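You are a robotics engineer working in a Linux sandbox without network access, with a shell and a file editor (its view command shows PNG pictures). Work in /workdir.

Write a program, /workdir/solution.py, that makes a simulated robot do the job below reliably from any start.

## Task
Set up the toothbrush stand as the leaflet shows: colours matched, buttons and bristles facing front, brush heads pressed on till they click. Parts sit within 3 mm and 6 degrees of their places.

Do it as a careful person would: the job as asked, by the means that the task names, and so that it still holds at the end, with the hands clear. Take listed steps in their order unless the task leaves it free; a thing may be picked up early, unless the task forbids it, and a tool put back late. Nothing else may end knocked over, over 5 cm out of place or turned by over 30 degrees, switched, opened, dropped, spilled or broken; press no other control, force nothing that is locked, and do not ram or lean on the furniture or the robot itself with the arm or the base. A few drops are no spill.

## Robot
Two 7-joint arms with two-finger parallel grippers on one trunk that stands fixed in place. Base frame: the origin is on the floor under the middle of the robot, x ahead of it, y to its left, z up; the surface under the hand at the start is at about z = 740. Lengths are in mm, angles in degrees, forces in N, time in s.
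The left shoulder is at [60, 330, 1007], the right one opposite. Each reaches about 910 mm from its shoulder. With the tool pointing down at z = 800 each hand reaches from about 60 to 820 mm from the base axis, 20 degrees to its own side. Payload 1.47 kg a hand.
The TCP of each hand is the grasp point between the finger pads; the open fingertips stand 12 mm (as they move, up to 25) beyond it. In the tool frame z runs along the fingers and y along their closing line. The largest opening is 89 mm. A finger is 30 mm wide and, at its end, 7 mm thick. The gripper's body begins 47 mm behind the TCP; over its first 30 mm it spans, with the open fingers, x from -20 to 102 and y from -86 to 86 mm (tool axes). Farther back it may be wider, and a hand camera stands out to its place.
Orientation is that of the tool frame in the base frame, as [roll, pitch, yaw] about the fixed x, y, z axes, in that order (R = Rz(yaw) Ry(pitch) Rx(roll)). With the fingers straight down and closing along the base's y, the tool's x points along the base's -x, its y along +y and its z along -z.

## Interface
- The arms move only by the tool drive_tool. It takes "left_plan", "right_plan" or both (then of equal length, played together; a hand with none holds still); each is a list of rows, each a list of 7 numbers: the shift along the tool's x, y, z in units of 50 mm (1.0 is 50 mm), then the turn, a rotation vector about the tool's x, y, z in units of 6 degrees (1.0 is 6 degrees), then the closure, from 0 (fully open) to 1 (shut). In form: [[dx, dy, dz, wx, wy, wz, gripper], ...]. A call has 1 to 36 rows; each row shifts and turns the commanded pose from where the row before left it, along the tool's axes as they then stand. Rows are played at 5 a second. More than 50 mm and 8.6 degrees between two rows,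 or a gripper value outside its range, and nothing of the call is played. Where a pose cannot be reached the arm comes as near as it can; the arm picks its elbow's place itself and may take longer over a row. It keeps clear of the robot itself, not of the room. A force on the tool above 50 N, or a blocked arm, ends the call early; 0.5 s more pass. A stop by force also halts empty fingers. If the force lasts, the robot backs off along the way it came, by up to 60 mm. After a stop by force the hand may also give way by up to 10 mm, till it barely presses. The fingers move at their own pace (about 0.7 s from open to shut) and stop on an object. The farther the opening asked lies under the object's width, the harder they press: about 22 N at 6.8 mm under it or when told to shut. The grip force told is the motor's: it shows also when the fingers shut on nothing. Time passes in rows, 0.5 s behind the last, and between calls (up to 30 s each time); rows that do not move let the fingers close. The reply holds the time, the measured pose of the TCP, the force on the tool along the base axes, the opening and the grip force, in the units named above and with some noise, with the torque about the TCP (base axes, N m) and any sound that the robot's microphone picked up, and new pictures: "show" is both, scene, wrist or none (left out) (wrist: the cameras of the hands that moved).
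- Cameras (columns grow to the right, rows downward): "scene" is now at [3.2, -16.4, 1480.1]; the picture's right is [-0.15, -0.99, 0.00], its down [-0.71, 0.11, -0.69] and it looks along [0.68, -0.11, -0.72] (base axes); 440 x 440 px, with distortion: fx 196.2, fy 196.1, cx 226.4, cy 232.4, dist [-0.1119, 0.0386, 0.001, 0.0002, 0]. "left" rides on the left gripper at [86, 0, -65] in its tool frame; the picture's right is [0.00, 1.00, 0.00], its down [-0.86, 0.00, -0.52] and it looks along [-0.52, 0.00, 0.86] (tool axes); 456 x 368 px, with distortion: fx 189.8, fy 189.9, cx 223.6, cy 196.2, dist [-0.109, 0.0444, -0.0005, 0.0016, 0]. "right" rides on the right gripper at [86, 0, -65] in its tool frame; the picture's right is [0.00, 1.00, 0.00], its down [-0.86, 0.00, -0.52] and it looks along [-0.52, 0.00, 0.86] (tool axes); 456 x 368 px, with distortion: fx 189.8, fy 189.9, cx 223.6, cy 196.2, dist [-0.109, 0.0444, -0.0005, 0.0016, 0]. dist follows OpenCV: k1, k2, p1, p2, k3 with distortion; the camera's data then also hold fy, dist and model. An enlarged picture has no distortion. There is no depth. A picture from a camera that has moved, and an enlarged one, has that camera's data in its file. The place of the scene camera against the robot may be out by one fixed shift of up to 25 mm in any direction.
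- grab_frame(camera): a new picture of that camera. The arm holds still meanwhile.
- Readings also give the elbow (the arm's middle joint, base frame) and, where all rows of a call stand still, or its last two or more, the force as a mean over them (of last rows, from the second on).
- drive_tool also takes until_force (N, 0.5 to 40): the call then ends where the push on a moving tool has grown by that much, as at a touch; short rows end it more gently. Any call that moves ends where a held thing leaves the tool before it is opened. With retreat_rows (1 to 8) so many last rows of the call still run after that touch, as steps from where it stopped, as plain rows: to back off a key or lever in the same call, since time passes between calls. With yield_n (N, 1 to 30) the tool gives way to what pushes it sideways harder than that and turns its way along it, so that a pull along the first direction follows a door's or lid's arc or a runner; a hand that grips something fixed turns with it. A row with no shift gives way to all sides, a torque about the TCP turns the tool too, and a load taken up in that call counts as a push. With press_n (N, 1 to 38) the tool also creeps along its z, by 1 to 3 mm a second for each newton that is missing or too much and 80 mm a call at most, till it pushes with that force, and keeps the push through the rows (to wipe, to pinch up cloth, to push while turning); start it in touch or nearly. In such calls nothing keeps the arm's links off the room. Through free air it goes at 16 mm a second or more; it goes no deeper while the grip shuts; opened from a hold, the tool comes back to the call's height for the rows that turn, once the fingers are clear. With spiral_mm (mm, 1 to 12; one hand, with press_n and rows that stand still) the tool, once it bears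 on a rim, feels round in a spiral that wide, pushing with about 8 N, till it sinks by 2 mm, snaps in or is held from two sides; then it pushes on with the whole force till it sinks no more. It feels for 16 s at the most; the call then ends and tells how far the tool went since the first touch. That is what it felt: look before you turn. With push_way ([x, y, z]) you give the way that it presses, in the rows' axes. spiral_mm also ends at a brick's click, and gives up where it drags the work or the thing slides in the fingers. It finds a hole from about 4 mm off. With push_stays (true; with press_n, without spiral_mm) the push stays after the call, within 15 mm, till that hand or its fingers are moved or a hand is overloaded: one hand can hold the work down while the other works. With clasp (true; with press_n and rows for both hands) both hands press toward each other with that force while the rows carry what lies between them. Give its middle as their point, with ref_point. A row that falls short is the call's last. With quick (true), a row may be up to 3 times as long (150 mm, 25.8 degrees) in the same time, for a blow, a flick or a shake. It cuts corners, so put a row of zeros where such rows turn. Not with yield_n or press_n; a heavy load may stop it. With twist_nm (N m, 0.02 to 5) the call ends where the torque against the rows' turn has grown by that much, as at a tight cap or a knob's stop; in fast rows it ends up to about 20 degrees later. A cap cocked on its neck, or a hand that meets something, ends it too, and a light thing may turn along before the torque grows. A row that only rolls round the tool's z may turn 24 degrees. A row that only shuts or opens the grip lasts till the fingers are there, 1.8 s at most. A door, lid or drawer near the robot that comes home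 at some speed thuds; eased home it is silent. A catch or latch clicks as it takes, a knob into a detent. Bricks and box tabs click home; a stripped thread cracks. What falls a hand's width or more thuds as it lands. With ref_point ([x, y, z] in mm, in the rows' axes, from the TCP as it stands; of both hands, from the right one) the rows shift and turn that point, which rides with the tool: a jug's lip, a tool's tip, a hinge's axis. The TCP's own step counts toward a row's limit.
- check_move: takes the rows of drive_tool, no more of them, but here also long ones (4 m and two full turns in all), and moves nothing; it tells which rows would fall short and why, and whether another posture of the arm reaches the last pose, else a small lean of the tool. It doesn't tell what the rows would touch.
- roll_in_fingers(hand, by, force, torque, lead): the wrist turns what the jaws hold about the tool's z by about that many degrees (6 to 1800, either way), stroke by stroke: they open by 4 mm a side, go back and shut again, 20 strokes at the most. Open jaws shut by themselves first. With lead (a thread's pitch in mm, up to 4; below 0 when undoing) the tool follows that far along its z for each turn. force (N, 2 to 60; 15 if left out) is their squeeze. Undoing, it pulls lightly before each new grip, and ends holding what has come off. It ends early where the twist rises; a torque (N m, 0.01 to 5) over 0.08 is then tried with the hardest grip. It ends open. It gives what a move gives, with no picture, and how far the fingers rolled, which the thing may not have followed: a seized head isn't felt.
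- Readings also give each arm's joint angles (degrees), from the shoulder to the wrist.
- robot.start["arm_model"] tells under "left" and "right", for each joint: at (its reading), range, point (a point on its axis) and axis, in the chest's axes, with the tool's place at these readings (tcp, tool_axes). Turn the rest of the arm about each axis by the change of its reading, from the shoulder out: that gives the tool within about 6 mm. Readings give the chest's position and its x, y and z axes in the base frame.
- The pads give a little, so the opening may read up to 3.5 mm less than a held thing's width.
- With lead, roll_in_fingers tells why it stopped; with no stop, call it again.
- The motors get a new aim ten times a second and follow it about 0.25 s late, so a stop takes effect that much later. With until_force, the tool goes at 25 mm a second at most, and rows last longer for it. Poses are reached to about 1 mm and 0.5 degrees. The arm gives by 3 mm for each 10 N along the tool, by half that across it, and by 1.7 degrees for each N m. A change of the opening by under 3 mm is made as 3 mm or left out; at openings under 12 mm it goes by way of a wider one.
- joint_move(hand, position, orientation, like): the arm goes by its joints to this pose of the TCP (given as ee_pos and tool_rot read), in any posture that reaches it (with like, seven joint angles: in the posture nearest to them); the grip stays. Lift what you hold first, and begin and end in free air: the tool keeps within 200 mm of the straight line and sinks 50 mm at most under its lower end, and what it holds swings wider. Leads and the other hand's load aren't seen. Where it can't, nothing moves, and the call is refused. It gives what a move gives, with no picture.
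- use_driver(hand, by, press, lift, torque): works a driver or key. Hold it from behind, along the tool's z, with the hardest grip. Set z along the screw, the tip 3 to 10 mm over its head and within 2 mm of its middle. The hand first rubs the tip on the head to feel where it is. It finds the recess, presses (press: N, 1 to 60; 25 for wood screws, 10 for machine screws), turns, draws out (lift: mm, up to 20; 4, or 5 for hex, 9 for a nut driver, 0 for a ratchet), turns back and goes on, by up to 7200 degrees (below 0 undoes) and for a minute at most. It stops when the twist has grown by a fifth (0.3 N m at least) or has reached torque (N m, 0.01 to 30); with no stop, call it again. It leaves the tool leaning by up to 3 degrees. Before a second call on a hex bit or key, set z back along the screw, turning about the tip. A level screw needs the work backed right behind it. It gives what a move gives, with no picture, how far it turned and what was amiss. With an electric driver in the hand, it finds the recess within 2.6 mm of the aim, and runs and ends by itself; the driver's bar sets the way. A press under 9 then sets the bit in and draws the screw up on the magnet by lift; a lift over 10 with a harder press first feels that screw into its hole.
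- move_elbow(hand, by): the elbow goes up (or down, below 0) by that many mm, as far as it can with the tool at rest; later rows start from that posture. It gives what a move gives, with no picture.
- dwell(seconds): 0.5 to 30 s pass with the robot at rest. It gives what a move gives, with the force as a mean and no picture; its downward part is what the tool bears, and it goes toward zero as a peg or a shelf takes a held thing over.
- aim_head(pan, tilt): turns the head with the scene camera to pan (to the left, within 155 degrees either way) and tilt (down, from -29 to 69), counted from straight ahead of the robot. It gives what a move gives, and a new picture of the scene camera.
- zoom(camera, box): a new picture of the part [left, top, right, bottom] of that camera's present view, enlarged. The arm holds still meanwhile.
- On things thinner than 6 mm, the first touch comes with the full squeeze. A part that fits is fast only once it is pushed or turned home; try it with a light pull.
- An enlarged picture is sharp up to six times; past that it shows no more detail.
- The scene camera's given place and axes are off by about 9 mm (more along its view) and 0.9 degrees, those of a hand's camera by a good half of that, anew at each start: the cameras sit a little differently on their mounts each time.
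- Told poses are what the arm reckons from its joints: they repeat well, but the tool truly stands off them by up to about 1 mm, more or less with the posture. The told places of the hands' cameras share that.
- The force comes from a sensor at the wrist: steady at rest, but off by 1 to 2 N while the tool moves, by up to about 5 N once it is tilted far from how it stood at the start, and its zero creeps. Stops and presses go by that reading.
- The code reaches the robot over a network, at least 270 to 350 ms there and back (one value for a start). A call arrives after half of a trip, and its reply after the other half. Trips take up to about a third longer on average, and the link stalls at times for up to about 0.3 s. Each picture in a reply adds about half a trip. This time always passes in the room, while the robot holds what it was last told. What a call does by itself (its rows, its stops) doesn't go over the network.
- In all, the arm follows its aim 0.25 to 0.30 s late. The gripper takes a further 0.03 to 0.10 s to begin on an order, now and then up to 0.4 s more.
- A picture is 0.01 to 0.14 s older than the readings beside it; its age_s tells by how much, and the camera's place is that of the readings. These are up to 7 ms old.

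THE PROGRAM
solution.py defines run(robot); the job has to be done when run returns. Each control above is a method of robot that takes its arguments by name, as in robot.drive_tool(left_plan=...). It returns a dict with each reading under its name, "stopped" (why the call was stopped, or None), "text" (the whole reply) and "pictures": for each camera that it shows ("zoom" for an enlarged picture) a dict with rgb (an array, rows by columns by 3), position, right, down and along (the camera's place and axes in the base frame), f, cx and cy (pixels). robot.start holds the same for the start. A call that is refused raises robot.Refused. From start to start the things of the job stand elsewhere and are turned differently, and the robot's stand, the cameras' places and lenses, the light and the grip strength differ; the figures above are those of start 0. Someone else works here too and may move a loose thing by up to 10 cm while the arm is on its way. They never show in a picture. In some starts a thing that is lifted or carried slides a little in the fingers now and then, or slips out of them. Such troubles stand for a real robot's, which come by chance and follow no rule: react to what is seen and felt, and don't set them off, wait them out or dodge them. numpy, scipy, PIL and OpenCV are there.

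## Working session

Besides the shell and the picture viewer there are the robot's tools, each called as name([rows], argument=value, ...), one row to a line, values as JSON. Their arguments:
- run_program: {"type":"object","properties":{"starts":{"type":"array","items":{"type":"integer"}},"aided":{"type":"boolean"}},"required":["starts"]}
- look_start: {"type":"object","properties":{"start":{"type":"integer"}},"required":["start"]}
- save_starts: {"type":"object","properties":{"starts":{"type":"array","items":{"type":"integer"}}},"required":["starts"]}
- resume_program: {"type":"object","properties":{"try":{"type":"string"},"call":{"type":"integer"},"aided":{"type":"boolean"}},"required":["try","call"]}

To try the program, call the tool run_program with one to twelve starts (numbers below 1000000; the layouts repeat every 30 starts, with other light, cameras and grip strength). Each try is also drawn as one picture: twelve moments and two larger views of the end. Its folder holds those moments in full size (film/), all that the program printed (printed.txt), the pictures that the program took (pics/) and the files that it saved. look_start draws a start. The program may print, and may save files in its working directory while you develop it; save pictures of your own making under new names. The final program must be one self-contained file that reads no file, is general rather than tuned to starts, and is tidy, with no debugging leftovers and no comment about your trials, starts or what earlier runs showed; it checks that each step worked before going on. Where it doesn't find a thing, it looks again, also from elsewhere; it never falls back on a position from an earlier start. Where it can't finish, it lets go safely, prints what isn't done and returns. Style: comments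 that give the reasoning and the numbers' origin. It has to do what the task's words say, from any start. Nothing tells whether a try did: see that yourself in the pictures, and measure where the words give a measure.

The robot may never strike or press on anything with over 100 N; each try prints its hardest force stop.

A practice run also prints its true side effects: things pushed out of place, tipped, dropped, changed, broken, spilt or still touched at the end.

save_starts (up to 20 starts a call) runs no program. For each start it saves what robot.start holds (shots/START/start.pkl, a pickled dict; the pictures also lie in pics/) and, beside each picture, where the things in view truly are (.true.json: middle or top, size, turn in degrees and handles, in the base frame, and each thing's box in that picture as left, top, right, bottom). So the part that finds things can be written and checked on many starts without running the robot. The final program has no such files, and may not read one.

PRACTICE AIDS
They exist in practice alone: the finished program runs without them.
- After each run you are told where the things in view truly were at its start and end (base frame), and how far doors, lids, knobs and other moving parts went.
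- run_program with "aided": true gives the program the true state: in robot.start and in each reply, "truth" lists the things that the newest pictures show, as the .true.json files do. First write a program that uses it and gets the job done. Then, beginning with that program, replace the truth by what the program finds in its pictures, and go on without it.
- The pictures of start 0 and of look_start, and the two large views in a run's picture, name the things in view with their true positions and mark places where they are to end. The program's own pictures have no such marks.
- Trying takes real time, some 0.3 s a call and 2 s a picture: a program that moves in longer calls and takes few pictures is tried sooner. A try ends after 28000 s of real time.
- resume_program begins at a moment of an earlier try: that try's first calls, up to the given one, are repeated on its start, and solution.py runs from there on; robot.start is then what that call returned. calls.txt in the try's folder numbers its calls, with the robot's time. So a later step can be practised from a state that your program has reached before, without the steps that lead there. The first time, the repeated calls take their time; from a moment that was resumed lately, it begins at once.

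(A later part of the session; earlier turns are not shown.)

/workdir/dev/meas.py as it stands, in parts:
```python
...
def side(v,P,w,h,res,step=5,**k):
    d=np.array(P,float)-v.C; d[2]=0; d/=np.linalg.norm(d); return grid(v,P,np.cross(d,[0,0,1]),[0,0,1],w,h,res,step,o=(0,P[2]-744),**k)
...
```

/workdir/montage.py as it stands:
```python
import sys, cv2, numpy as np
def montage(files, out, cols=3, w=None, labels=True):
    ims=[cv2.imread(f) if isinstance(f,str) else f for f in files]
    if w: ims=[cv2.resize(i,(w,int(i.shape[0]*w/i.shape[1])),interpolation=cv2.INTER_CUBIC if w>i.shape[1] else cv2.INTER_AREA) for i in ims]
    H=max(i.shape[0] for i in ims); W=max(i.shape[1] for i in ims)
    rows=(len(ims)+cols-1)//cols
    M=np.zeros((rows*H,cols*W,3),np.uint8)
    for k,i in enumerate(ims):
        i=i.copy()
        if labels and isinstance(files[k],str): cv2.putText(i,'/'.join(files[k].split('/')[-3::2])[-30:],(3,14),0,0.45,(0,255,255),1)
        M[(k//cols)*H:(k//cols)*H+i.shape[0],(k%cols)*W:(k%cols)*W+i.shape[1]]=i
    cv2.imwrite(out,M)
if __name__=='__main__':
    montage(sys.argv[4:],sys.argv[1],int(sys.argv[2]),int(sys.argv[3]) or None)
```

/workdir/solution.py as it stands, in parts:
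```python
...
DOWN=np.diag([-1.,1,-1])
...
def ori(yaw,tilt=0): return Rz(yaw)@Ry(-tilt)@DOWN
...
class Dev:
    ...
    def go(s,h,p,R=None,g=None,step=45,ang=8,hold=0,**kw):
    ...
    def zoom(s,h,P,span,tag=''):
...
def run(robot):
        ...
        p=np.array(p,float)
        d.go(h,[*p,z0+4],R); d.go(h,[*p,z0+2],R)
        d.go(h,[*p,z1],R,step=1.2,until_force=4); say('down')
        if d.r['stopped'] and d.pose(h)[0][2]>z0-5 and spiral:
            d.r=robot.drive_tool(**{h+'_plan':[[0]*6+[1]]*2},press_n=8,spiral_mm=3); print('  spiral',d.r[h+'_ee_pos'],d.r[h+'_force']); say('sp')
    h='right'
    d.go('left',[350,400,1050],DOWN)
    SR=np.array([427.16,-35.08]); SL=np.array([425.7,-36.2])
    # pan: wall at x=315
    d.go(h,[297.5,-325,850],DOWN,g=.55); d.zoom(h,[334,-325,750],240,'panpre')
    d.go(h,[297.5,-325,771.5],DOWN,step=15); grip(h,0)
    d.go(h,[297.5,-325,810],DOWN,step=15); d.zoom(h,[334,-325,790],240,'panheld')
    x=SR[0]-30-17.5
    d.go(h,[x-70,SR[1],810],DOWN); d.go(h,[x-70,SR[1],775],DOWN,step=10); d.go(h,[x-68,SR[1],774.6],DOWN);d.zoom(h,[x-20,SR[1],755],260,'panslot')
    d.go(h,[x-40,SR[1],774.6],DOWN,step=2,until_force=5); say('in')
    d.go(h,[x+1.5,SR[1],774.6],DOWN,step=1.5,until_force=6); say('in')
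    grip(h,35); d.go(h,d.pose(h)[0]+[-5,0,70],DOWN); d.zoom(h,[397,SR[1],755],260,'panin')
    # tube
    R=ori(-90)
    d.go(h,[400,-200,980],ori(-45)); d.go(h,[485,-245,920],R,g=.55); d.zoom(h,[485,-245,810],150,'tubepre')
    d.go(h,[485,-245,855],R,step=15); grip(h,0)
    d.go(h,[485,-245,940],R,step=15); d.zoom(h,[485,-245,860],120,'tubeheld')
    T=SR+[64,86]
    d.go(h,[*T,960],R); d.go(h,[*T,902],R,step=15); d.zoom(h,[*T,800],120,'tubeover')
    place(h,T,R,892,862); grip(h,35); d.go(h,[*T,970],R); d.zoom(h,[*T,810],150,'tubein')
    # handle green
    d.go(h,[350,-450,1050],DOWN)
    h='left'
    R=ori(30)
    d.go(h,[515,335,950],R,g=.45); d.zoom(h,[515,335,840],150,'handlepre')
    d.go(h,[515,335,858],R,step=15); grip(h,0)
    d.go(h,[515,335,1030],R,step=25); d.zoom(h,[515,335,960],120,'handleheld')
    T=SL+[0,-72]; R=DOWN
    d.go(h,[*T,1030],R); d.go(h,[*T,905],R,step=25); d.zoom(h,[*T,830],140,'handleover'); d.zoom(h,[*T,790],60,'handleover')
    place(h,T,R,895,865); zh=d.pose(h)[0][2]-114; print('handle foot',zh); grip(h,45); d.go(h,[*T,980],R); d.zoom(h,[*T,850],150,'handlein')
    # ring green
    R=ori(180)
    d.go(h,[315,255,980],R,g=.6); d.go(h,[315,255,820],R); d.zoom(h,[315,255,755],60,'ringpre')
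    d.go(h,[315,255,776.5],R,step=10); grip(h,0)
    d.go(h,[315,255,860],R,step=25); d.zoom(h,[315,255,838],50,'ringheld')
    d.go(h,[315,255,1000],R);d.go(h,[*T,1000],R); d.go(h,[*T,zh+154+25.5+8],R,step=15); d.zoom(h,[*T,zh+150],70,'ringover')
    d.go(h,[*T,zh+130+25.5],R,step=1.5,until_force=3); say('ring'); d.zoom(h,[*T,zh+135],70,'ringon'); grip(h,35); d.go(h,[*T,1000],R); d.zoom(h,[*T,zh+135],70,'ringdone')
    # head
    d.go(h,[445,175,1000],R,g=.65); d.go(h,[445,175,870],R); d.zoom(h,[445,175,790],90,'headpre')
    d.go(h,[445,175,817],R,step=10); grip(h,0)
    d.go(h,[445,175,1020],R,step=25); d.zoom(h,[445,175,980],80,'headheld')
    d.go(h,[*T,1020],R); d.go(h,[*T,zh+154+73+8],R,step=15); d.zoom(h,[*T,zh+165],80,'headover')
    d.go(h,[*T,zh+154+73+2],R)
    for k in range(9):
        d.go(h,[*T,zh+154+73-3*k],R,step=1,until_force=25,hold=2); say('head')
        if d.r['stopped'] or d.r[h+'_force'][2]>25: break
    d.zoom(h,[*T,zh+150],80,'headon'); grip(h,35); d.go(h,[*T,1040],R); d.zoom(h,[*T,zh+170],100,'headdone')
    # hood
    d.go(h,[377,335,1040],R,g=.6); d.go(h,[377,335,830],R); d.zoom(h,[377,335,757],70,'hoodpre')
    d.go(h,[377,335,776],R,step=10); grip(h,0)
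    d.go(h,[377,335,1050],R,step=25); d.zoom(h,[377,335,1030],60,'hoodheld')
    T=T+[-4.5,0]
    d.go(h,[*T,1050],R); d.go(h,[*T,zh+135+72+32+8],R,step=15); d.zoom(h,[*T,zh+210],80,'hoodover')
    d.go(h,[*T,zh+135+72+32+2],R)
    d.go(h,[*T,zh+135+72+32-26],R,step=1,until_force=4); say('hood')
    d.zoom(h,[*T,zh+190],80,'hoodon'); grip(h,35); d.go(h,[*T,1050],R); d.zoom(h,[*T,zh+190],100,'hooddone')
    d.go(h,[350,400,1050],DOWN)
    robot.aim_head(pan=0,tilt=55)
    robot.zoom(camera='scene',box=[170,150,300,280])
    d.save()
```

View /tmp/m.png

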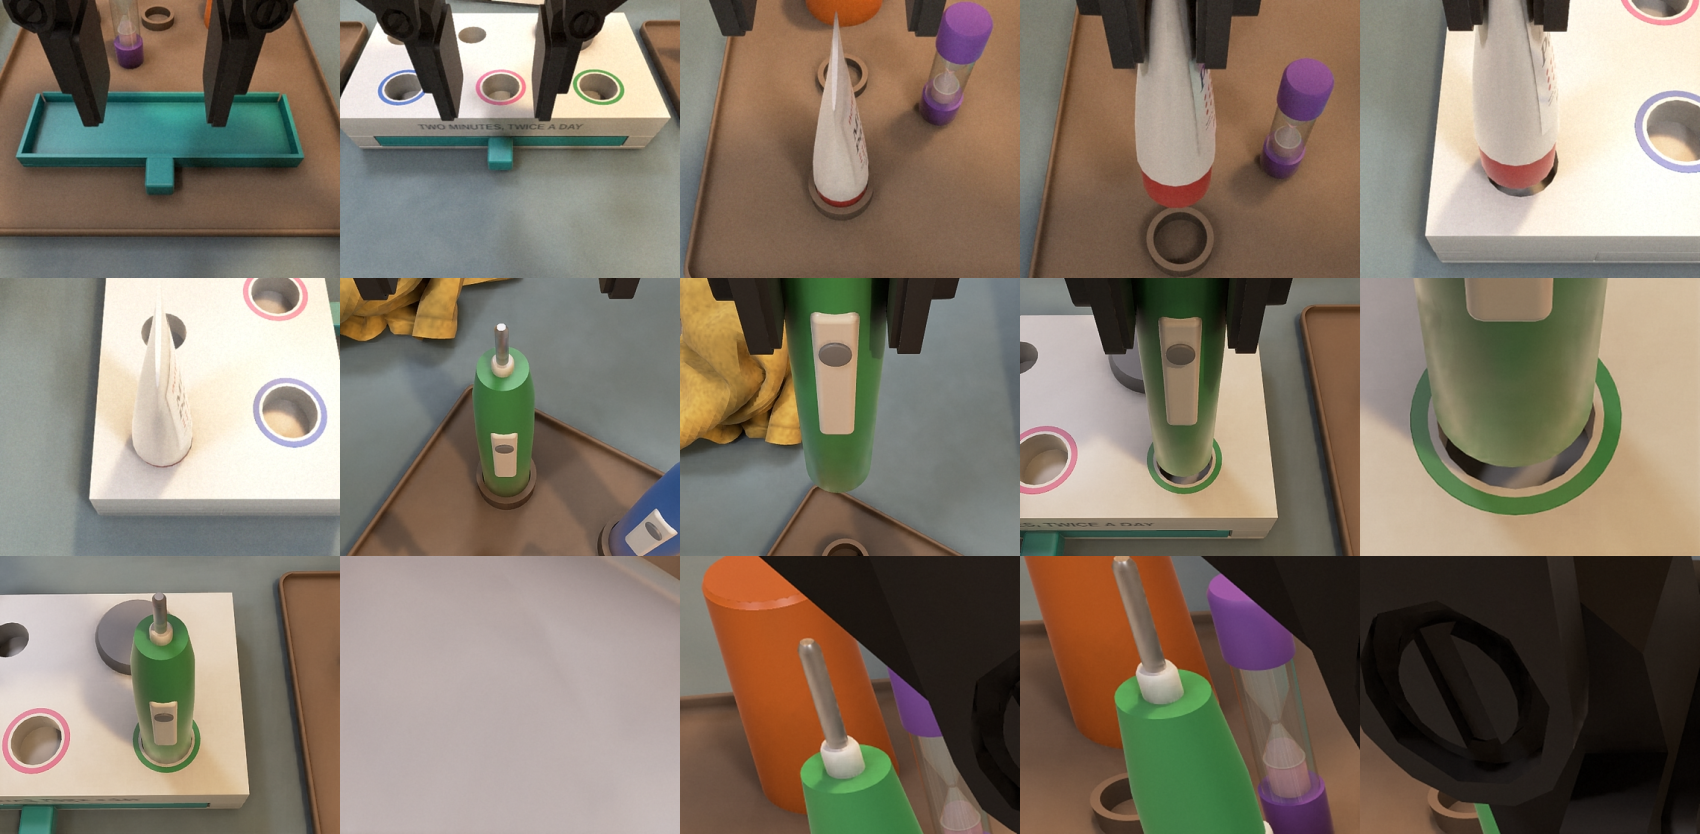

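```bash
cd /workdir
python3 - <<'EOF'
import sys; sys.path.insert(0,'.')
from montage import montage
import cv2
ims=[]
for s in (0,2,3,5,6,7,8,9,10,11,12,13):
    for c in ('left','right'):
        ims.append(cv2.imread(f'shots/{s}/pics/000_{c}.png')[::-1,::-1][40:290].copy())
montage(ims,'/tmp/m.png',4)
EOF
```

```text
(no output)
```

View /tmp/m.png

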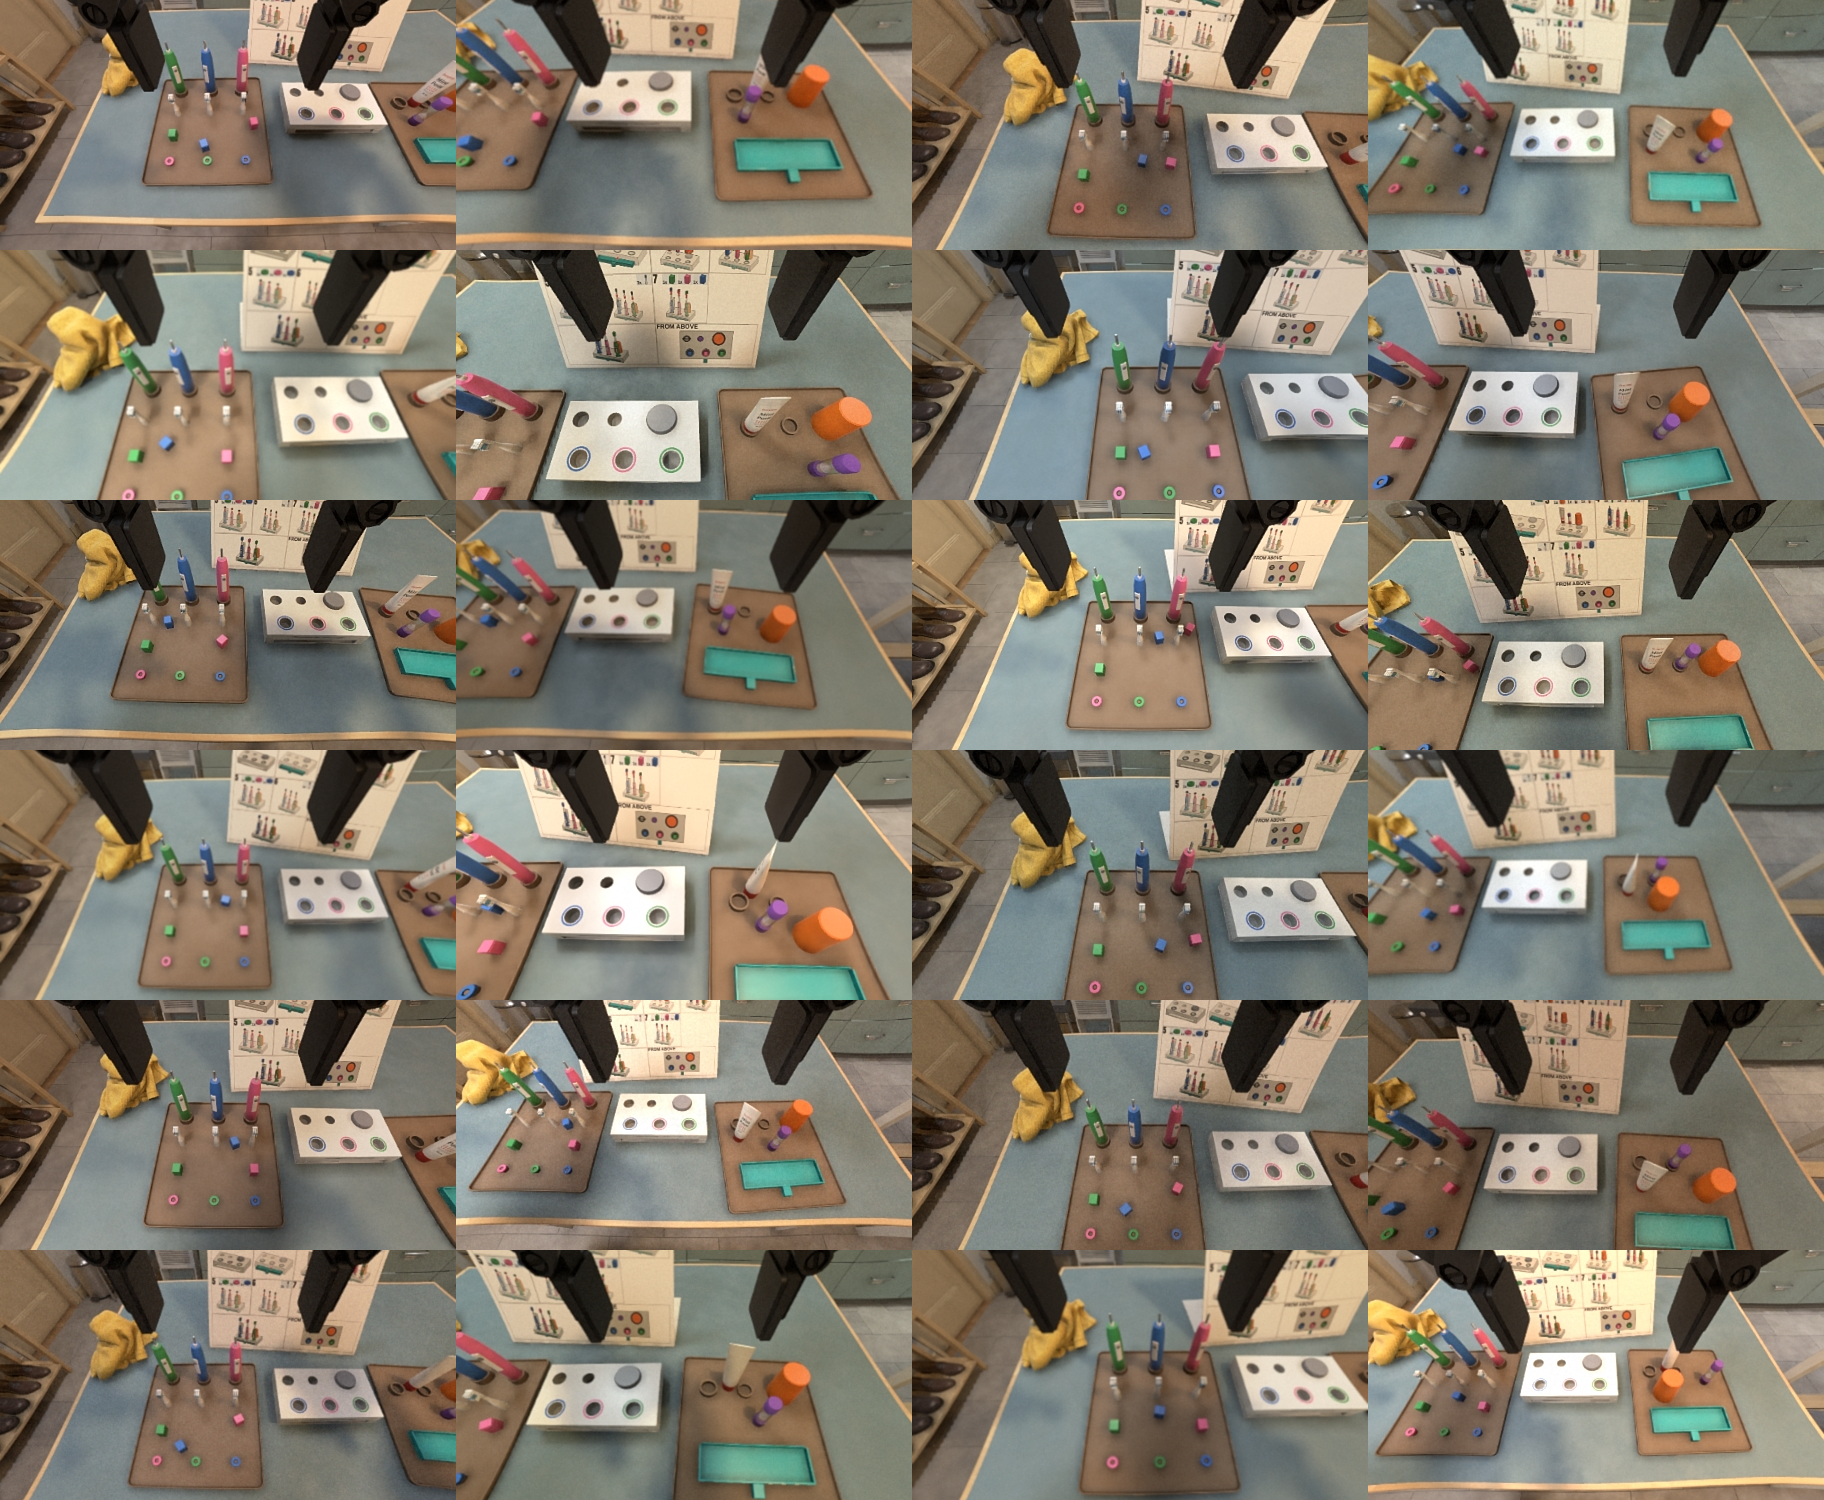

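```bash
cd /workdir; python3 - <<'EOF'
s=open('solution.py').read()
a=s.index("    # pan: wall"); b=s.index("    # handle green")
s=s[:a]+s[b:]
s=s.replace("    R=ori(180)\n","    R=ori(180); d.go(h,[370,80,1000],ori(90))\n")
s=s.replace("    d.go(h,[350,400,1050],DOWN)\n    robot.aim","    d.go(h,[400,100,1050],ori(90)); d.go(h,[350,400,1050],DOWN)\n    robot.aim")
s=s.replace("d.zoom(h,[445,175,980],80,'headheld')","""d.zoom(h,[445,175,980],80,'headheld')
    d.go(h,[445,100,1100],R); d.go('right',[445,-60,1000],ori(-270+180,0)); d.go('right',[445,-120,1000],ori(-180,0)); d.go('right',[445,-60,1000],ori(-270,0)); d.go('right',[445,0,990],ori(-270,70),hold=3); d.zoom('right',[445,100,1030],40,'socket'); d.go('right',[445,-150,1000],ori(-270,0)); d.go('right',[400,-350,1050],ori(-150,0)); d.go('right',[350,-450,1050],ori(0,0)); d.go(h,[445,100,1020],R)""")
open('solution.py','w').write(s)
EOF
```

```text
(no output)
```

run_program(starts=[4], aided=true)

```text
start 4: the program ran to its end; ended at 173 s after 89 calls; force stops 0; side effects: none; picture: runs/007_start4/film.png
truly, at the start (base frame, mm): toothbrush handle middle [515.0, 255.0, 821.0], turned -115.0 degrees; name ring middle [315.0, 175.0, 754.0], turned -90.0 degrees; bristle hood middle [476.0, 282.0, 756.0], turned -2.0 degrees; toothbrush handle middle [515.0, 175.0, 821.0], turned -75.0 degrees; name ring middle [315.0, 335.0, 754.0], turned -90.0 degrees; bristle hood middle [396.0, 144.0, 756.0], turned -55.0 degrees; toothbrush handle middle [515.0, 335.0, 821.0], turned -60.0 degrees; name ring middle [315.0, 255.0, 754.0], turned -90.0 degrees; bristle hood middle [377.0, 335.0, 756.0], turned -90.0 degrees; drip pan middle [334.0, -325.0, 751.0], turned -90.0 degrees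; mint paste tube middle [485.0, -245.0, 806.0], turned -90.0 degrees; sand timer middle [425.0, -297.0, 787.0], turned 152.0 degrees; rinsing beaker middle [485.0, -395.0, 782.0], turned -90.0 degrees; click-on brush head middle [443.0, 335.0, 780.0], turned -90.0 degrees; click-on brush head middle [443.0, 255.0, 780.0], turned -90.0 degrees; click-on brush head middle [443.0, 175.0, 780.0], turned -90.0 degrees
truly, at the end (base frame, mm): toothbrush handle middle [515.0, 255.0, 821.0], turned -115.0 degrees; name ring middle [315.0, 175.0, 754.0], turned -90.0 degrees; bristle hood middle [476.0, 282.0, 756.0], turned -2.0 degrees; toothbrush handle middle [515.0, 175.0, 821.0], turned -75.0 degrees; name ring middle [315.0, 335.0, 754.0], turned -90.0 degrees; bristle hood middle [396.0, 144.0, 756.0], turned -56.0 degrees; toothbrush handle middle [445.0, 313.0, 762.0], turned -78.0 degrees; name ring middle [431.0, -102.0, 766.0], turned -90.0 degrees; bristle hood middle [345.0, 273.0, 756.0], turned -71.0 degrees; drip pan middle [334.0, -325.0, 751.0], turned -90.0 degrees; mint paste tube middle [485.0, -245.0, 806.0], turned -90.0 degrees; sand timer middle [425.0, -297.0, 787.0], turned 152.0 degrees; rinsing beaker middle [485.0, -395.0, 782.0], turned -90.0 degrees; click-on brush head middle [442.0, 336.0, 780.0], turned -89.0 degrees; click-on brush head middle [443.0, 255.0, 780.0], turned -90.0 degrees; click-on brush head middle [337.0, -153.0, 746.0], turned 33.0 degrees
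d cy of its own (373, 456, 3)
  grip 34.8 0.2 [-0.1, 0.1, -0.4] [426.4, -107.7, 952.6]
     ['heard: thud']
left to [ 425.7 -108.2 1040. ] err [-0.6  0.8 -0.8] [ 0.1 -0.2 -0.2] F [-0.3, 0.2, -1.3] w 34.8 J [57.1, 18.6, -8.6, 81.4, 2.6, 80.1, 48.3] 
zoom headdone [178. 138. 271. 213.] 4.84 times; it has an f, cx and cy of its own (373, 456, 3)
left to [ 377.  335. 1040.] err [-1.2 -0.7  0. ] [ 0.   0.1 -0.2] F [0.0, 0.3, -0.5] w 34.8 J [39.0, -38.1, -29.5, 133.4, -17.9, 81.4, 17.6] 
left to [377. 335. 830.] err [ 0.  -0.3  0.4] [0.1 0.4 0.3] F [0.1, 0.7, -0.3] w 34.8 J [40.6, -20.4, -44.1, 157.3, -22.2, 40.2, 16.1] 
zoom hoodpre [183. 165. 264. 231.] 5.58 times; it has an f, cx and cy of its own (373, 456, 3)
left to [377. 335. 776.] err [ 1.4 -0.6 -0.4] [-0.4 -0.1  0.2] F [0.1, 0.2, -0.2] w 34.8 J [47.3, -6.3, -50.7, 159.8, -10.7, 24.5, 6.8] 
  grip 0.0 23.0 [0.0, 0.0, -0.1] [378.4, 334.3, 775.7]
     []
left to [ 377.  335. 1050.] err [-1.6 -1.7 -0.1] [ 0.1 -0.2  0.1] F [0.0, 0.0, -0.1] w 0.0 J [39.0, -38.2, -28.8, 132.1, -17.6, 82.7, 18.0] 
zoom hoodheld [172. 203. 269. 280.] 4.61 times; it has an f, cx and cy of its own (373, 456, 3)
left to [ 421.2 -108.2 1050. ] err [ 1.7  0.1 -1.1] [ 0.2 -0.1  0.1] F [-0.2, 0.1, -0.2] w 0.0 J [56.5, 18.7, -7.6, 79.6, 2.3, 82.0, 49.0] 
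left to [ 421.2 -108.2  996.7] err [-0.1 -0.7 -0.3] [-0.1  0.1  0. ] F [-0.1, 0.1, -0.2] w 0.0 J [56.4, 18.5, -7.1, 88.5, 2.5, 73.1, 48.9] 
zoom hoodover [165. 180. 279. 271.] 3.91 times; it has an f, cx and cy of its own (373, 456, 3)
left to [ 421.2 -108.2  990.7] err [0.2 0.9 0. ] [-0.1  0.1  0.1] F [-0.3, 0.2, -0.4] w 0.0 J [56.3, 18.4, -7.1, 89.6, 2.5, 72.1, 48.9] 
left to [ 421.2 -108.2  962.7] err [-0.3  0.7 -0.9] [-0.1  0.1  0. ] F [-0.1, 0.1, 0.1] w 0.0 J [56.2, 19.1, -6.8, 93.4, 2.6, 67.7, 48.8] 
    hood []
zoom hoodon [162. 190. 286. 289.] 3.52 times; it has an f, cx and cy of its own (373, 456, 3)
  grip 34.8 0.1 [-0.1, 0.1, 0.1] [420.9, -107.5, 961.9]
     []
left to [ 421.2 -108.2 1050. ] err [ 0.1 -0.6 -0.7] [ 0.1 -0.2  0.1] F [0.1, -0.1, -0.6] w 34.8 J [59.0, 18.5, -10.6, 80.0, 3.2, 81.7, 48.6] 
zoom hooddone [175. 142. 272. 219.] 4.65 times; it has an f, cx and cy of its own (373, 456, 3)
left to [ 400.  100. 1050.] err [0.2 0.7 0.1] [-0.2  0.  -0.1] F [-0.2, -0.2, -0.3] w 34.8 J [49.7, -13.9, -14.1, 117.4, -3.2, 76.0, -53.2] 
left to [ 350.  400. 1050.] err [-0.6 -0.2  1.3] [ 0.1  0.3 -0.1] F [0.3, 0.1, -0.3] w 34.8 J [52.4, -54.9, -41.0, 132.0, -32.6, 94.6, -156.9]
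```

```bash
cd /workdir; grep -v '^zoom' runs/007_start4/printed.txt | tr -s ' ' | sed 's/J \[[^]]*\]//' | sed -n '3,30p;30,60{/heard\|stopped\|grip/p}' | cut -c1-260
```

```text
left to [515. 335. 950.] err [-0.6 0.7 -0.8] [ 0.16 0.32 -0.1 ] F [-0.1, 0.4, -0.4] w 48.8  
left to [515. 335. 858.] err [-0.2 -2. 0.5] [ 0.1 -0.17 -0.1 ] F [-0.1, 0.3, 0.3] w 48.8  
 grip 26.0 28.2 [0.2, 0.1, -0.1] [515.2, 333.9, 858.3]
 []
left to [ 515. 335. 1030.] err [ 0.2 -0.4 -77.6] [-0. -0. -0.2] F [-0.2, 0.0, -0.2] w 0.0  stopped in row 4 (left hand): the held thing left the tool; the commanded pose is now the measured one
refused [107.38079149 187.28498761 338.03636016 370.89137517] 370.8913751748441 is not a number from 0 to 368
left to [ 425.7 -108.2 1030. ] err [0.4 0.1 0. ] [0.3 0. 0. ] F [0.4, 0.3, 0.3] w 0.0  
left to [ 425.7 -108.2 905. ] err [-0.3 -0.9 0.8] [-0.3 0.1 0. ] F [-0.2, -0.2, 0.0] w 0.0  
left to [ 425.7 -108.2 899. ] err [-0.6 0. -0.2] [ 0.2 0.1 -0. ] F [-0.2, 0.1, -0.1] w 0.0  
left to [ 425.7 -108.2 897. ] err [ 0.2 -0.4 0.4] [-0.2 -0.2 -0. ] F [-0.1, -0.5, 0.1] w 0.0  
left to [ 425.7 -108.2 865. ] err [ 0.5 -0.1 -1.3] [-0.1 -0.2 -0. ] F [0.0, 0.0, -0.2] w 0.0  
 down []
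handle foot 749.7
 grip 44.8 0.0 [-0.2, -0.1, -0.4] [426.5, -108.4, 862.7]
 []
left to [ 425.7 -108.2 980. ] err [-1.1 -0.3 0.2] [ 0. -0.2 -0. ] F [0.4, 0.2, -0.9] w 44.8  
left to [ 370. 80. 1000.] err [-0.2 0.2 0.3] [ 0.4 -0.3 -0.1] F [0.1, 0.6, -0.7] w 44.8  
left to [315. 255. 980.] err [-0.8 -0.2 -0.8] [-0.5 0.1 0.2] F [0.3, 0.0, -0.3] w 35.5  
left to [315. 255. 820.] err [-0.3 0.8 1.3] [ 0.3 0.2 -0.1] F [0.2, 0.1, -0.2] w 35.5  
left to [315. 255. 776.5] err [ 1. -0.4 -0.9] [ 0.2 0.1 -0.1] F [0.0, 0.0, -0.2] w 35.5  
 grip 17.3 28.7 [0.0, -0.1, -0.1] [316.0, 254.7, 775.7]
 []
left to [315. 255. 860.] err [-0.9 0.1 0.1] [-0.2 0.1 -0.1] F [0.2, -0.1, -0.4] w 17.3  
left to [ 315. 255. 1000.] err [ 0. -0.4 -0.1] [-0.2 0.1 -0.1] F [0.1, -0.2, -0.4] w 17.3  
left to [ 425.7 -108.2 1000. ] err [2.5 1.9 0.6] [ 0.1 -0.4 0.1] F [0.4, -0.2, -0.2] w 17.3  
left to [ 425.7 -108.2 937.2] err [-1.2 -0.9 -0.6] [-0.2 0.2 0.1] F [0.0, 0.2, -0.2] w 17.3  
left to [ 425.7 -108.2 905.2] err [ 1.5 -0.8 -0.6] [0.4 0.2 0.1] F [0.2, 0.1, -0.1] w 17.3  
 ring []
 grip 34.8 0.0 [0.1, -0.1, -0.2] [427.5, -109.0, 904.9]
 ['heard: thud']
 grip 10.8 27.6 [-0.2, 0.0, 0.0] [445.3, 174.7, 817.4]
```

View /workdir/runs/007_start4/film.png

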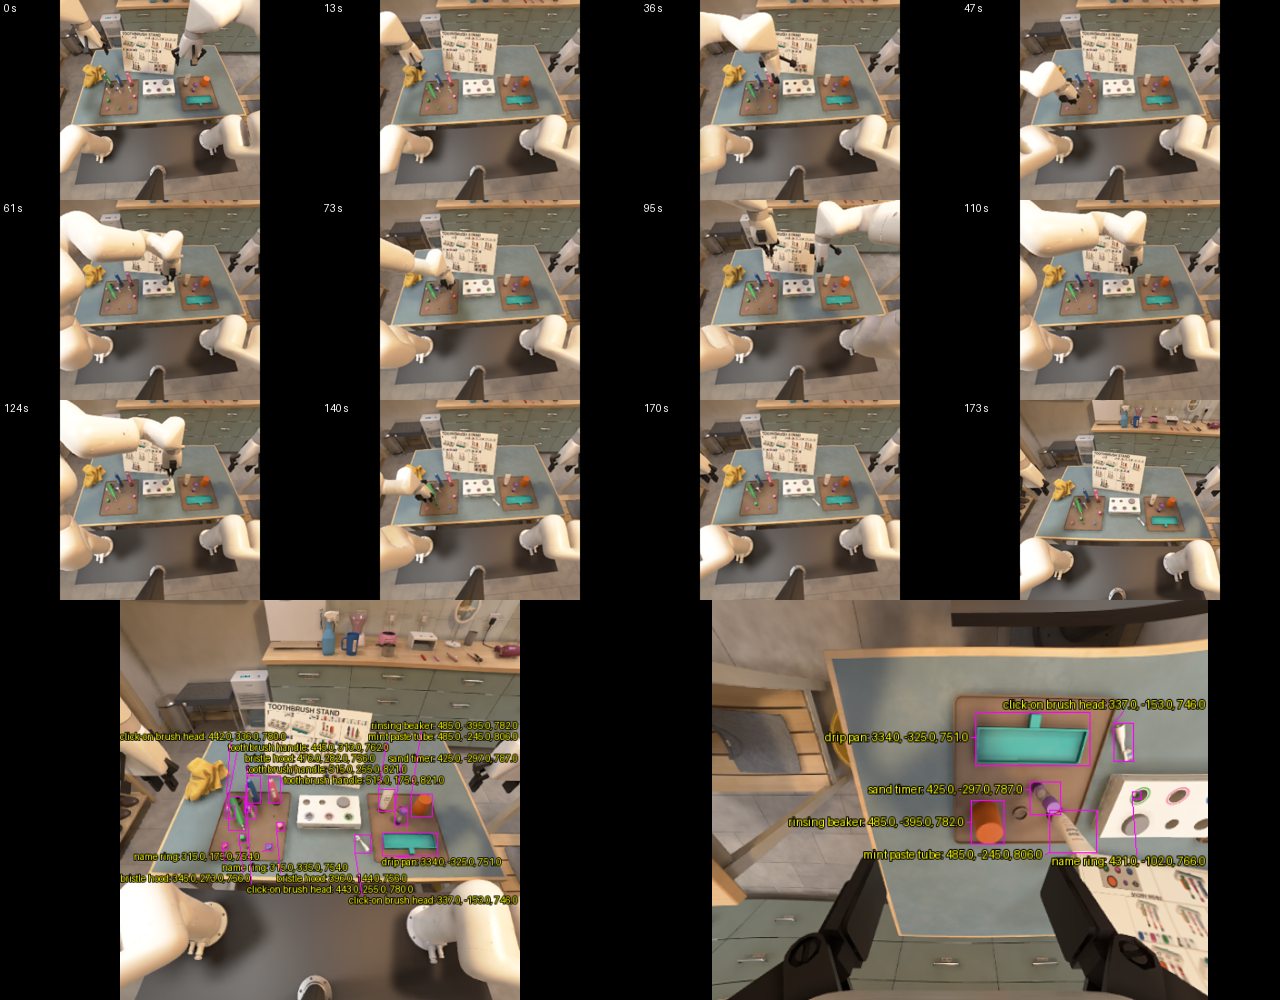

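```bash
cd /workdir
python3 - <<'EOF'
import pickle,cv2,sys
sys.path.insert(0,'.')
from montage import montage
S=pickle.load(open('runs/007_start4/shots.pkl','rb'))
for i,s in enumerate(S): print(i,s['tag'],end='; ')
montage([s['pic']['rgb'][::-1,::-1,::-1].copy() for s in S if s['tag'] in('ringpre','ringheld','headpre','headheld','socket','headover','ringdone','hoodpre')],'/tmp/m.png',4,400)
EOF
```

```text
0 handlepre; 1 handleover; 2 handleover; 3 handlein; 4 ringpre; 5 ringheld; 6 ringover; 7 ringon; 8 ringdone; 9 headpre; 10 headheld; 11 socket; 12 headover; 13 headon; 14 headdone; 15 hoodpre; 16 hoodheld; 17 hoodover; 18 hoodon; 19 hooddone; 
```

View /tmp/m.png

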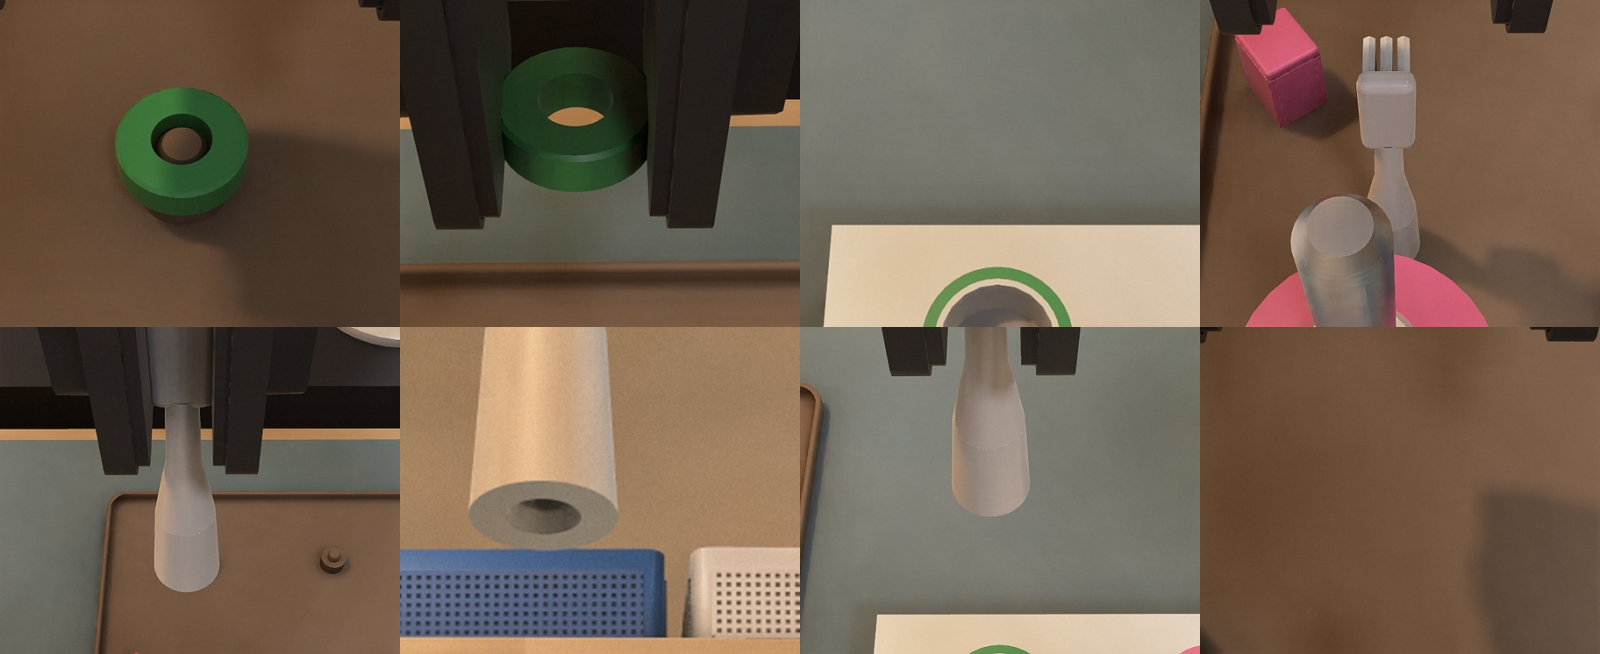

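```bash
mkdir -p /workdir/src; cd /workdir
cat > src/a_geom.py <<'EOF'
"""Sets up the toothbrush stand in the leaflet's order: drip pan; tube, timer and
beaker; handles; name rings; brush heads; hoods.

Each hand first calibrates its camera on the stand. Every part is then found by fitting
its outline to pictures, gripped, measured again in the fingers just over its place, set
in under a force limit and checked in a new picture. A part that is not where it was is
searched for, and one that has fallen over is stood up first.

Lengths are in mm, angles in degrees. Poses are 4x4 matrices. The stand's frame and each
part's frame have z up and x toward the back, so "facing front" is a yaw of zero.
"""
import cv2
import numpy as np
from scipy.ndimage import gaussian_filter1d
from scipy.optimize import least_squares
from scipy.spatial.transform import Rotation

UP = np.array([0.0, 0.0, 1.0])


class Setback(Exception):
    """A step did not work; the part is looked for afresh and tried again."""


# ---------------------------------------------------------------- poses

def shift(x=0.0, y=0.0, z=0.0):
    pose = np.eye(4)
    pose[:3, 3] = x, y, z
    return pose


def turn(x=0.0, y=0.0, z=0.0):
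    """The turn by a rotation vector in degrees."""
    pose = np.eye(4)
    pose[:3, :3] = Rotation.from_rotvec([x, y, z], degrees=True).as_matrix()
    return pose


def nudge(six):
    return shift(*six[:3]) @ turn(*six[3:])


def inverse(pose):
    return np.linalg.inv(pose)


def carry(pose, points):
    return np.asarray(points, float) @ pose[:3, :3].T + pose[:3, 3]


def rotation_of(pose):
    return Rotation.from_matrix(pose[:3, :3]).as_rotvec(degrees=True)


def placed_at(pose, point):
    out = pose.copy()
    out[:3, 3] = point
    return out


def yaw_of(pose):
    """The heading of the y axis, which stays level in upright parts and in grasps."""
    return np.degrees(np.arctan2(-pose[0, 1], pose[1, 1]))


def lean_of(pose):
    return np.degrees(np.arccos(np.clip(pose[2, 2], -1, 1)))


def wrap(angle, period=360.0):
    return (angle + period / 2) % period - period / 2


def norm(vector):
    return np.linalg.norm(vector, axis=-1)


def facing(yaw, tilt=0.0):
    """A tool orientation with a level closing line. At yaw 0 the camera is on the robot's
    side; a positive tilt lowers the camera and points the fingers away from it."""
    return turn(z=yaw) @ turn(y=180 - tilt)

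EOF
cat > src/c_arm.py <<'EOF'

# ---------------------------------------------------------------- arms

FULL_OPENING = 88.7
CAMERA_PLACE = (86.0, 0.0, -65.0)                    # in the tool frame, as specified


def finger_reach(opening):
    """How far the fingertips stand beyond the TCP: they swing on 55 mm links, from the
    specified 12 mm when open to 25 mm at an opening of 18 mm."""
    return np.sqrt(55.0 ** 2 - (opening / 2 - 9.0) ** 2) - 30.0


class Arm:
    def __init__(self, robot, side):
        self.robot, self.side = robot, side
        self.sign = 1 if side == "left" else -1
        self.shoulder = np.array([60.0, 330.0 * self.sign, 1007.0])
        self.lens = robot.start["pictures"][side]
        self.mount = np.eye(4)        # the true camera in the frame of the told one
        self.closure = 0.0
        self.heard = ""
        self.read(robot.start)
        self.aim = self.tool.copy()   # our estimate of the commanded pose

    def read(self, reply):
        self.tool = shift(*reply[self.side + "_ee_pos"])
        angles = reply[self.side + "_tool_rot"]
        self.tool[:3, :3] = Rotation.from_euler("xyz", angles, degrees=True).as_matrix()
        self.opening = reply[self.side + "_gripper_width"]
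        self.force = np.array(reply[self.side + "_force"])
        self.joints = np.array(reply[self.side + "_joint angles"])

    def stretch(self, pose):
        """Shoulder-to-wrist distance that a tool pose needs at least. By the arm model the
        wrist lies 247 mm behind the TCP and 76 mm off its axis; 649 mm is a straight arm."""
        x, y, z = carry(inverse(pose), self.shoulder)
        return np.hypot(np.hypot(x, y) - 76, z + 247)

    def roll(self, pose):
        """The camera's angle about the tool's axis, counted from the shoulder's side. The
        last joint cannot take the camera under the forearm, which is at 0 and 360; a
        lowered elbow gives some room below 0."""
        x, y, _ = carry(inverse(pose), self.shoulder)
        return (self.sign * np.degrees(np.arctan2(y, x)) + 30) % 360 - 30

    def path(self, start, goal, step):
        """Poses along a straight line, turning the way round that the last joint allows."""
        spin = wrap(yaw_of(goal) - yaw_of(start))
        rest = rotation_of(inverse(turn(z=spin) @ start) @ goal)

        def at(share, spin):
            point = start[:3, 3] + share * (goal[:3, 3] - start[:3, 3])
            return placed_at(turn(z=share * spin) @ start @ turn(*share * rest), point)

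        if abs(spin) > 25:
            rolls = np.unwrap([self.roll(at(s, spin)) for s in np.linspace(0, 1, 13)], period=360)
            spin += 360 * self.sign * round((self.roll(goal) - rolls[-1]) / 360)
        length = norm(goal[:3, 3] - start[:3, 3])
        count = int(np.ceil(max(length / step, (abs(spin) + norm(rest)) / 8, 1)))
        return [at(k / count, spin) for k in range(1, count + 1)]

    def rows(self, poses, start):
        rows = []
        for pose in poses:
            change = inverse(start) @ pose
            rows.append([*change[:3, 3] / 50, *rotation_of(change) / 6, self.closure])
            start = pose
        return [[float(value) for value in row] for row in rows]

    def drive(self, rows, **options):
        reply = self.robot.drive_tool(**{self.side + "_plan": rows}, **options)
        self.read(reply)
        self.heard += "".join(line for line in reply["text"].split("\n") if "heard" in line)
        return reply["stopped"]

    def move(self, *goals, step=40.0, trust=0.4, **options):
        """Goes through the goals at so many mm a row and returns why it was stopped, if it
        was. The arm settles up to 1 mm off its command, differently each time, so only the
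        share `trust` of a miss is taken into our estimate of the command."""
        poses = [self.aim]
        for goal in goals:
            poses += self.path(poses[-1], goal, step)
        for first in range(0, len(poses) - 1, 36):
            stopped = self.drive(self.rows(poses[first + 1:first + 37], poses[first]), **options)
            if stopped:
                self.aim = self.tool.copy()
                return stopped
        miss = inverse(poses[-1]) @ self.tool
        self.aim = poses[-1] @ shift(*trust * miss[:3, 3]) @ turn(*min(trust, 0.3) * rotation_of(miss))
        return None

    def grip(self, opening):
        self.closure = float(np.clip(1 - opening / FULL_OPENING, 0, 1))
        self.drive([[0.0] * 6 + [self.closure]] * 2)

    def look(self, points=None, margin=0.0):
        """An enlarged picture of the points with a margin in mm, or of the whole field."""
        lens = self.lens
        size = np.array(lens["rgb"].shape[1::-1], float)
        low, high = np.zeros(2), size
        if points is not None:
            camera = self.tool @ shift(*CAMERA_PLACE) @ turn(y=-31.2) @ turn(z=90) @ self.mount
            seen = carry(inverse(camera), points)
            depth = np.maximum(seen[:, 2:], 30)
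            flat = np.vstack([(seen[:, :2] - margin) / depth, (seen[:, :2] + margin) / depth])
            flat = np.clip(flat, -1.4, 1.4)
            square = (flat ** 2).sum(1, keepdims=True)
            bent = flat * (1 + lens["dist"][0] * square + lens["dist"][1] * square ** 2)
            pixels = bent * lens["f"] + [lens["cx"], lens["cy"]]
            # Past six times, an enlargement shows no more detail.
            half = np.clip(np.ptp(pixels, axis=0) / 2, size / 12, size / 2)
            middle = np.clip((pixels.min(0) + pixels.max(0)) / 2, half, size - half)
            low, high = np.maximum(middle - half, 0), np.minimum(middle + half, size)
        reply = self.robot.zoom(camera=self.side, box=[float(v) for v in (*low, *high)])
        return View(reply["pictures"]["zoom"], self)

EOF
cat > dev/rec.py <<'EOF'

import pickle as _pickle, time as _time
class Recorder:
    def __init__(s,robot):
        s._r=robot; s.Refused=robot.Refused; s.start=robot.start; s.log=[('start',{},s._pack(robot.start))]
    def _pack(s,r):
        r=dict(r)
        if r.get('pictures'):
            r['pictures']={k:{**p,'rgb':cv2.imencode('.png',p['rgb'])[1]} for k,p in r['pictures'].items()}
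        return r
    def __getattr__(s,name):
        def call(**kw):
            try: r=getattr(s._r,name)(**kw)
            except s.Refused as e:
                s.log.append((name,kw,str(e))); raise
            s.log.append((name,kw,s._pack(r))); s.last=r
            return r
        return call
    def save(s): _pickle.dump(s.log,open('rec.pkl','wb'))
EOF
cat > dev/tail_steps.py <<'EOF'
class View:
    def __init__(s,p,a): print('pic',p['rgb'].shape,p['f'],p['cx'],p['cy'])
def run(robot):
    np.set_printoptions(suppress=True,linewidth=200,precision=1)
    L,R=Arm(robot,'left'),Arm(robot,'right')
    R.move(shift(350,-450,1050)@facing(0))
    robot.zoom(camera='left',box=[0,0,456,368]); L.look(); 
    for b in ([200,100,260,300],[100,150,300,200]): print(robot.zoom(camera='left',box=b)['pictures']['zoom']['rgb'].shape)
    for p,y,t in (((430,-100,1000),180,0),((560,-60,990),180,-15),((450,30,960),0,0),((560,-100,960),0,15)):
        G=shift(*p)@facing(y,t)
        L.move(G); print('arrive',L.tool[:3,3]-G[:3,3],L.joints,L.stretch(G),L.roll(G))
        for step,trust,kw in ((1.5,0,{}),(1.5,0.7,{}),(3,0,dict(until_force=4,step=1)),(3,.7,dict(until_force=4,step=1))):
            L.move(shift(z=10)@G); L.move(G); E=[]
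            for k in range(1,8):
                g=shift(z=-step*k)@G; L.move(g,trust=trust,**kw); E.append(L.tool[:3,3]-g[:3,3])
            E=np.array(E); print(step,trust,'x',E[:,0],'y',E[:,1],'z',E[:,2])
        L.move(G)
EOF
cat src/a_geom.py src/c_arm.py dev/tail_steps.py > solution.py
```

```text
(no output)
```

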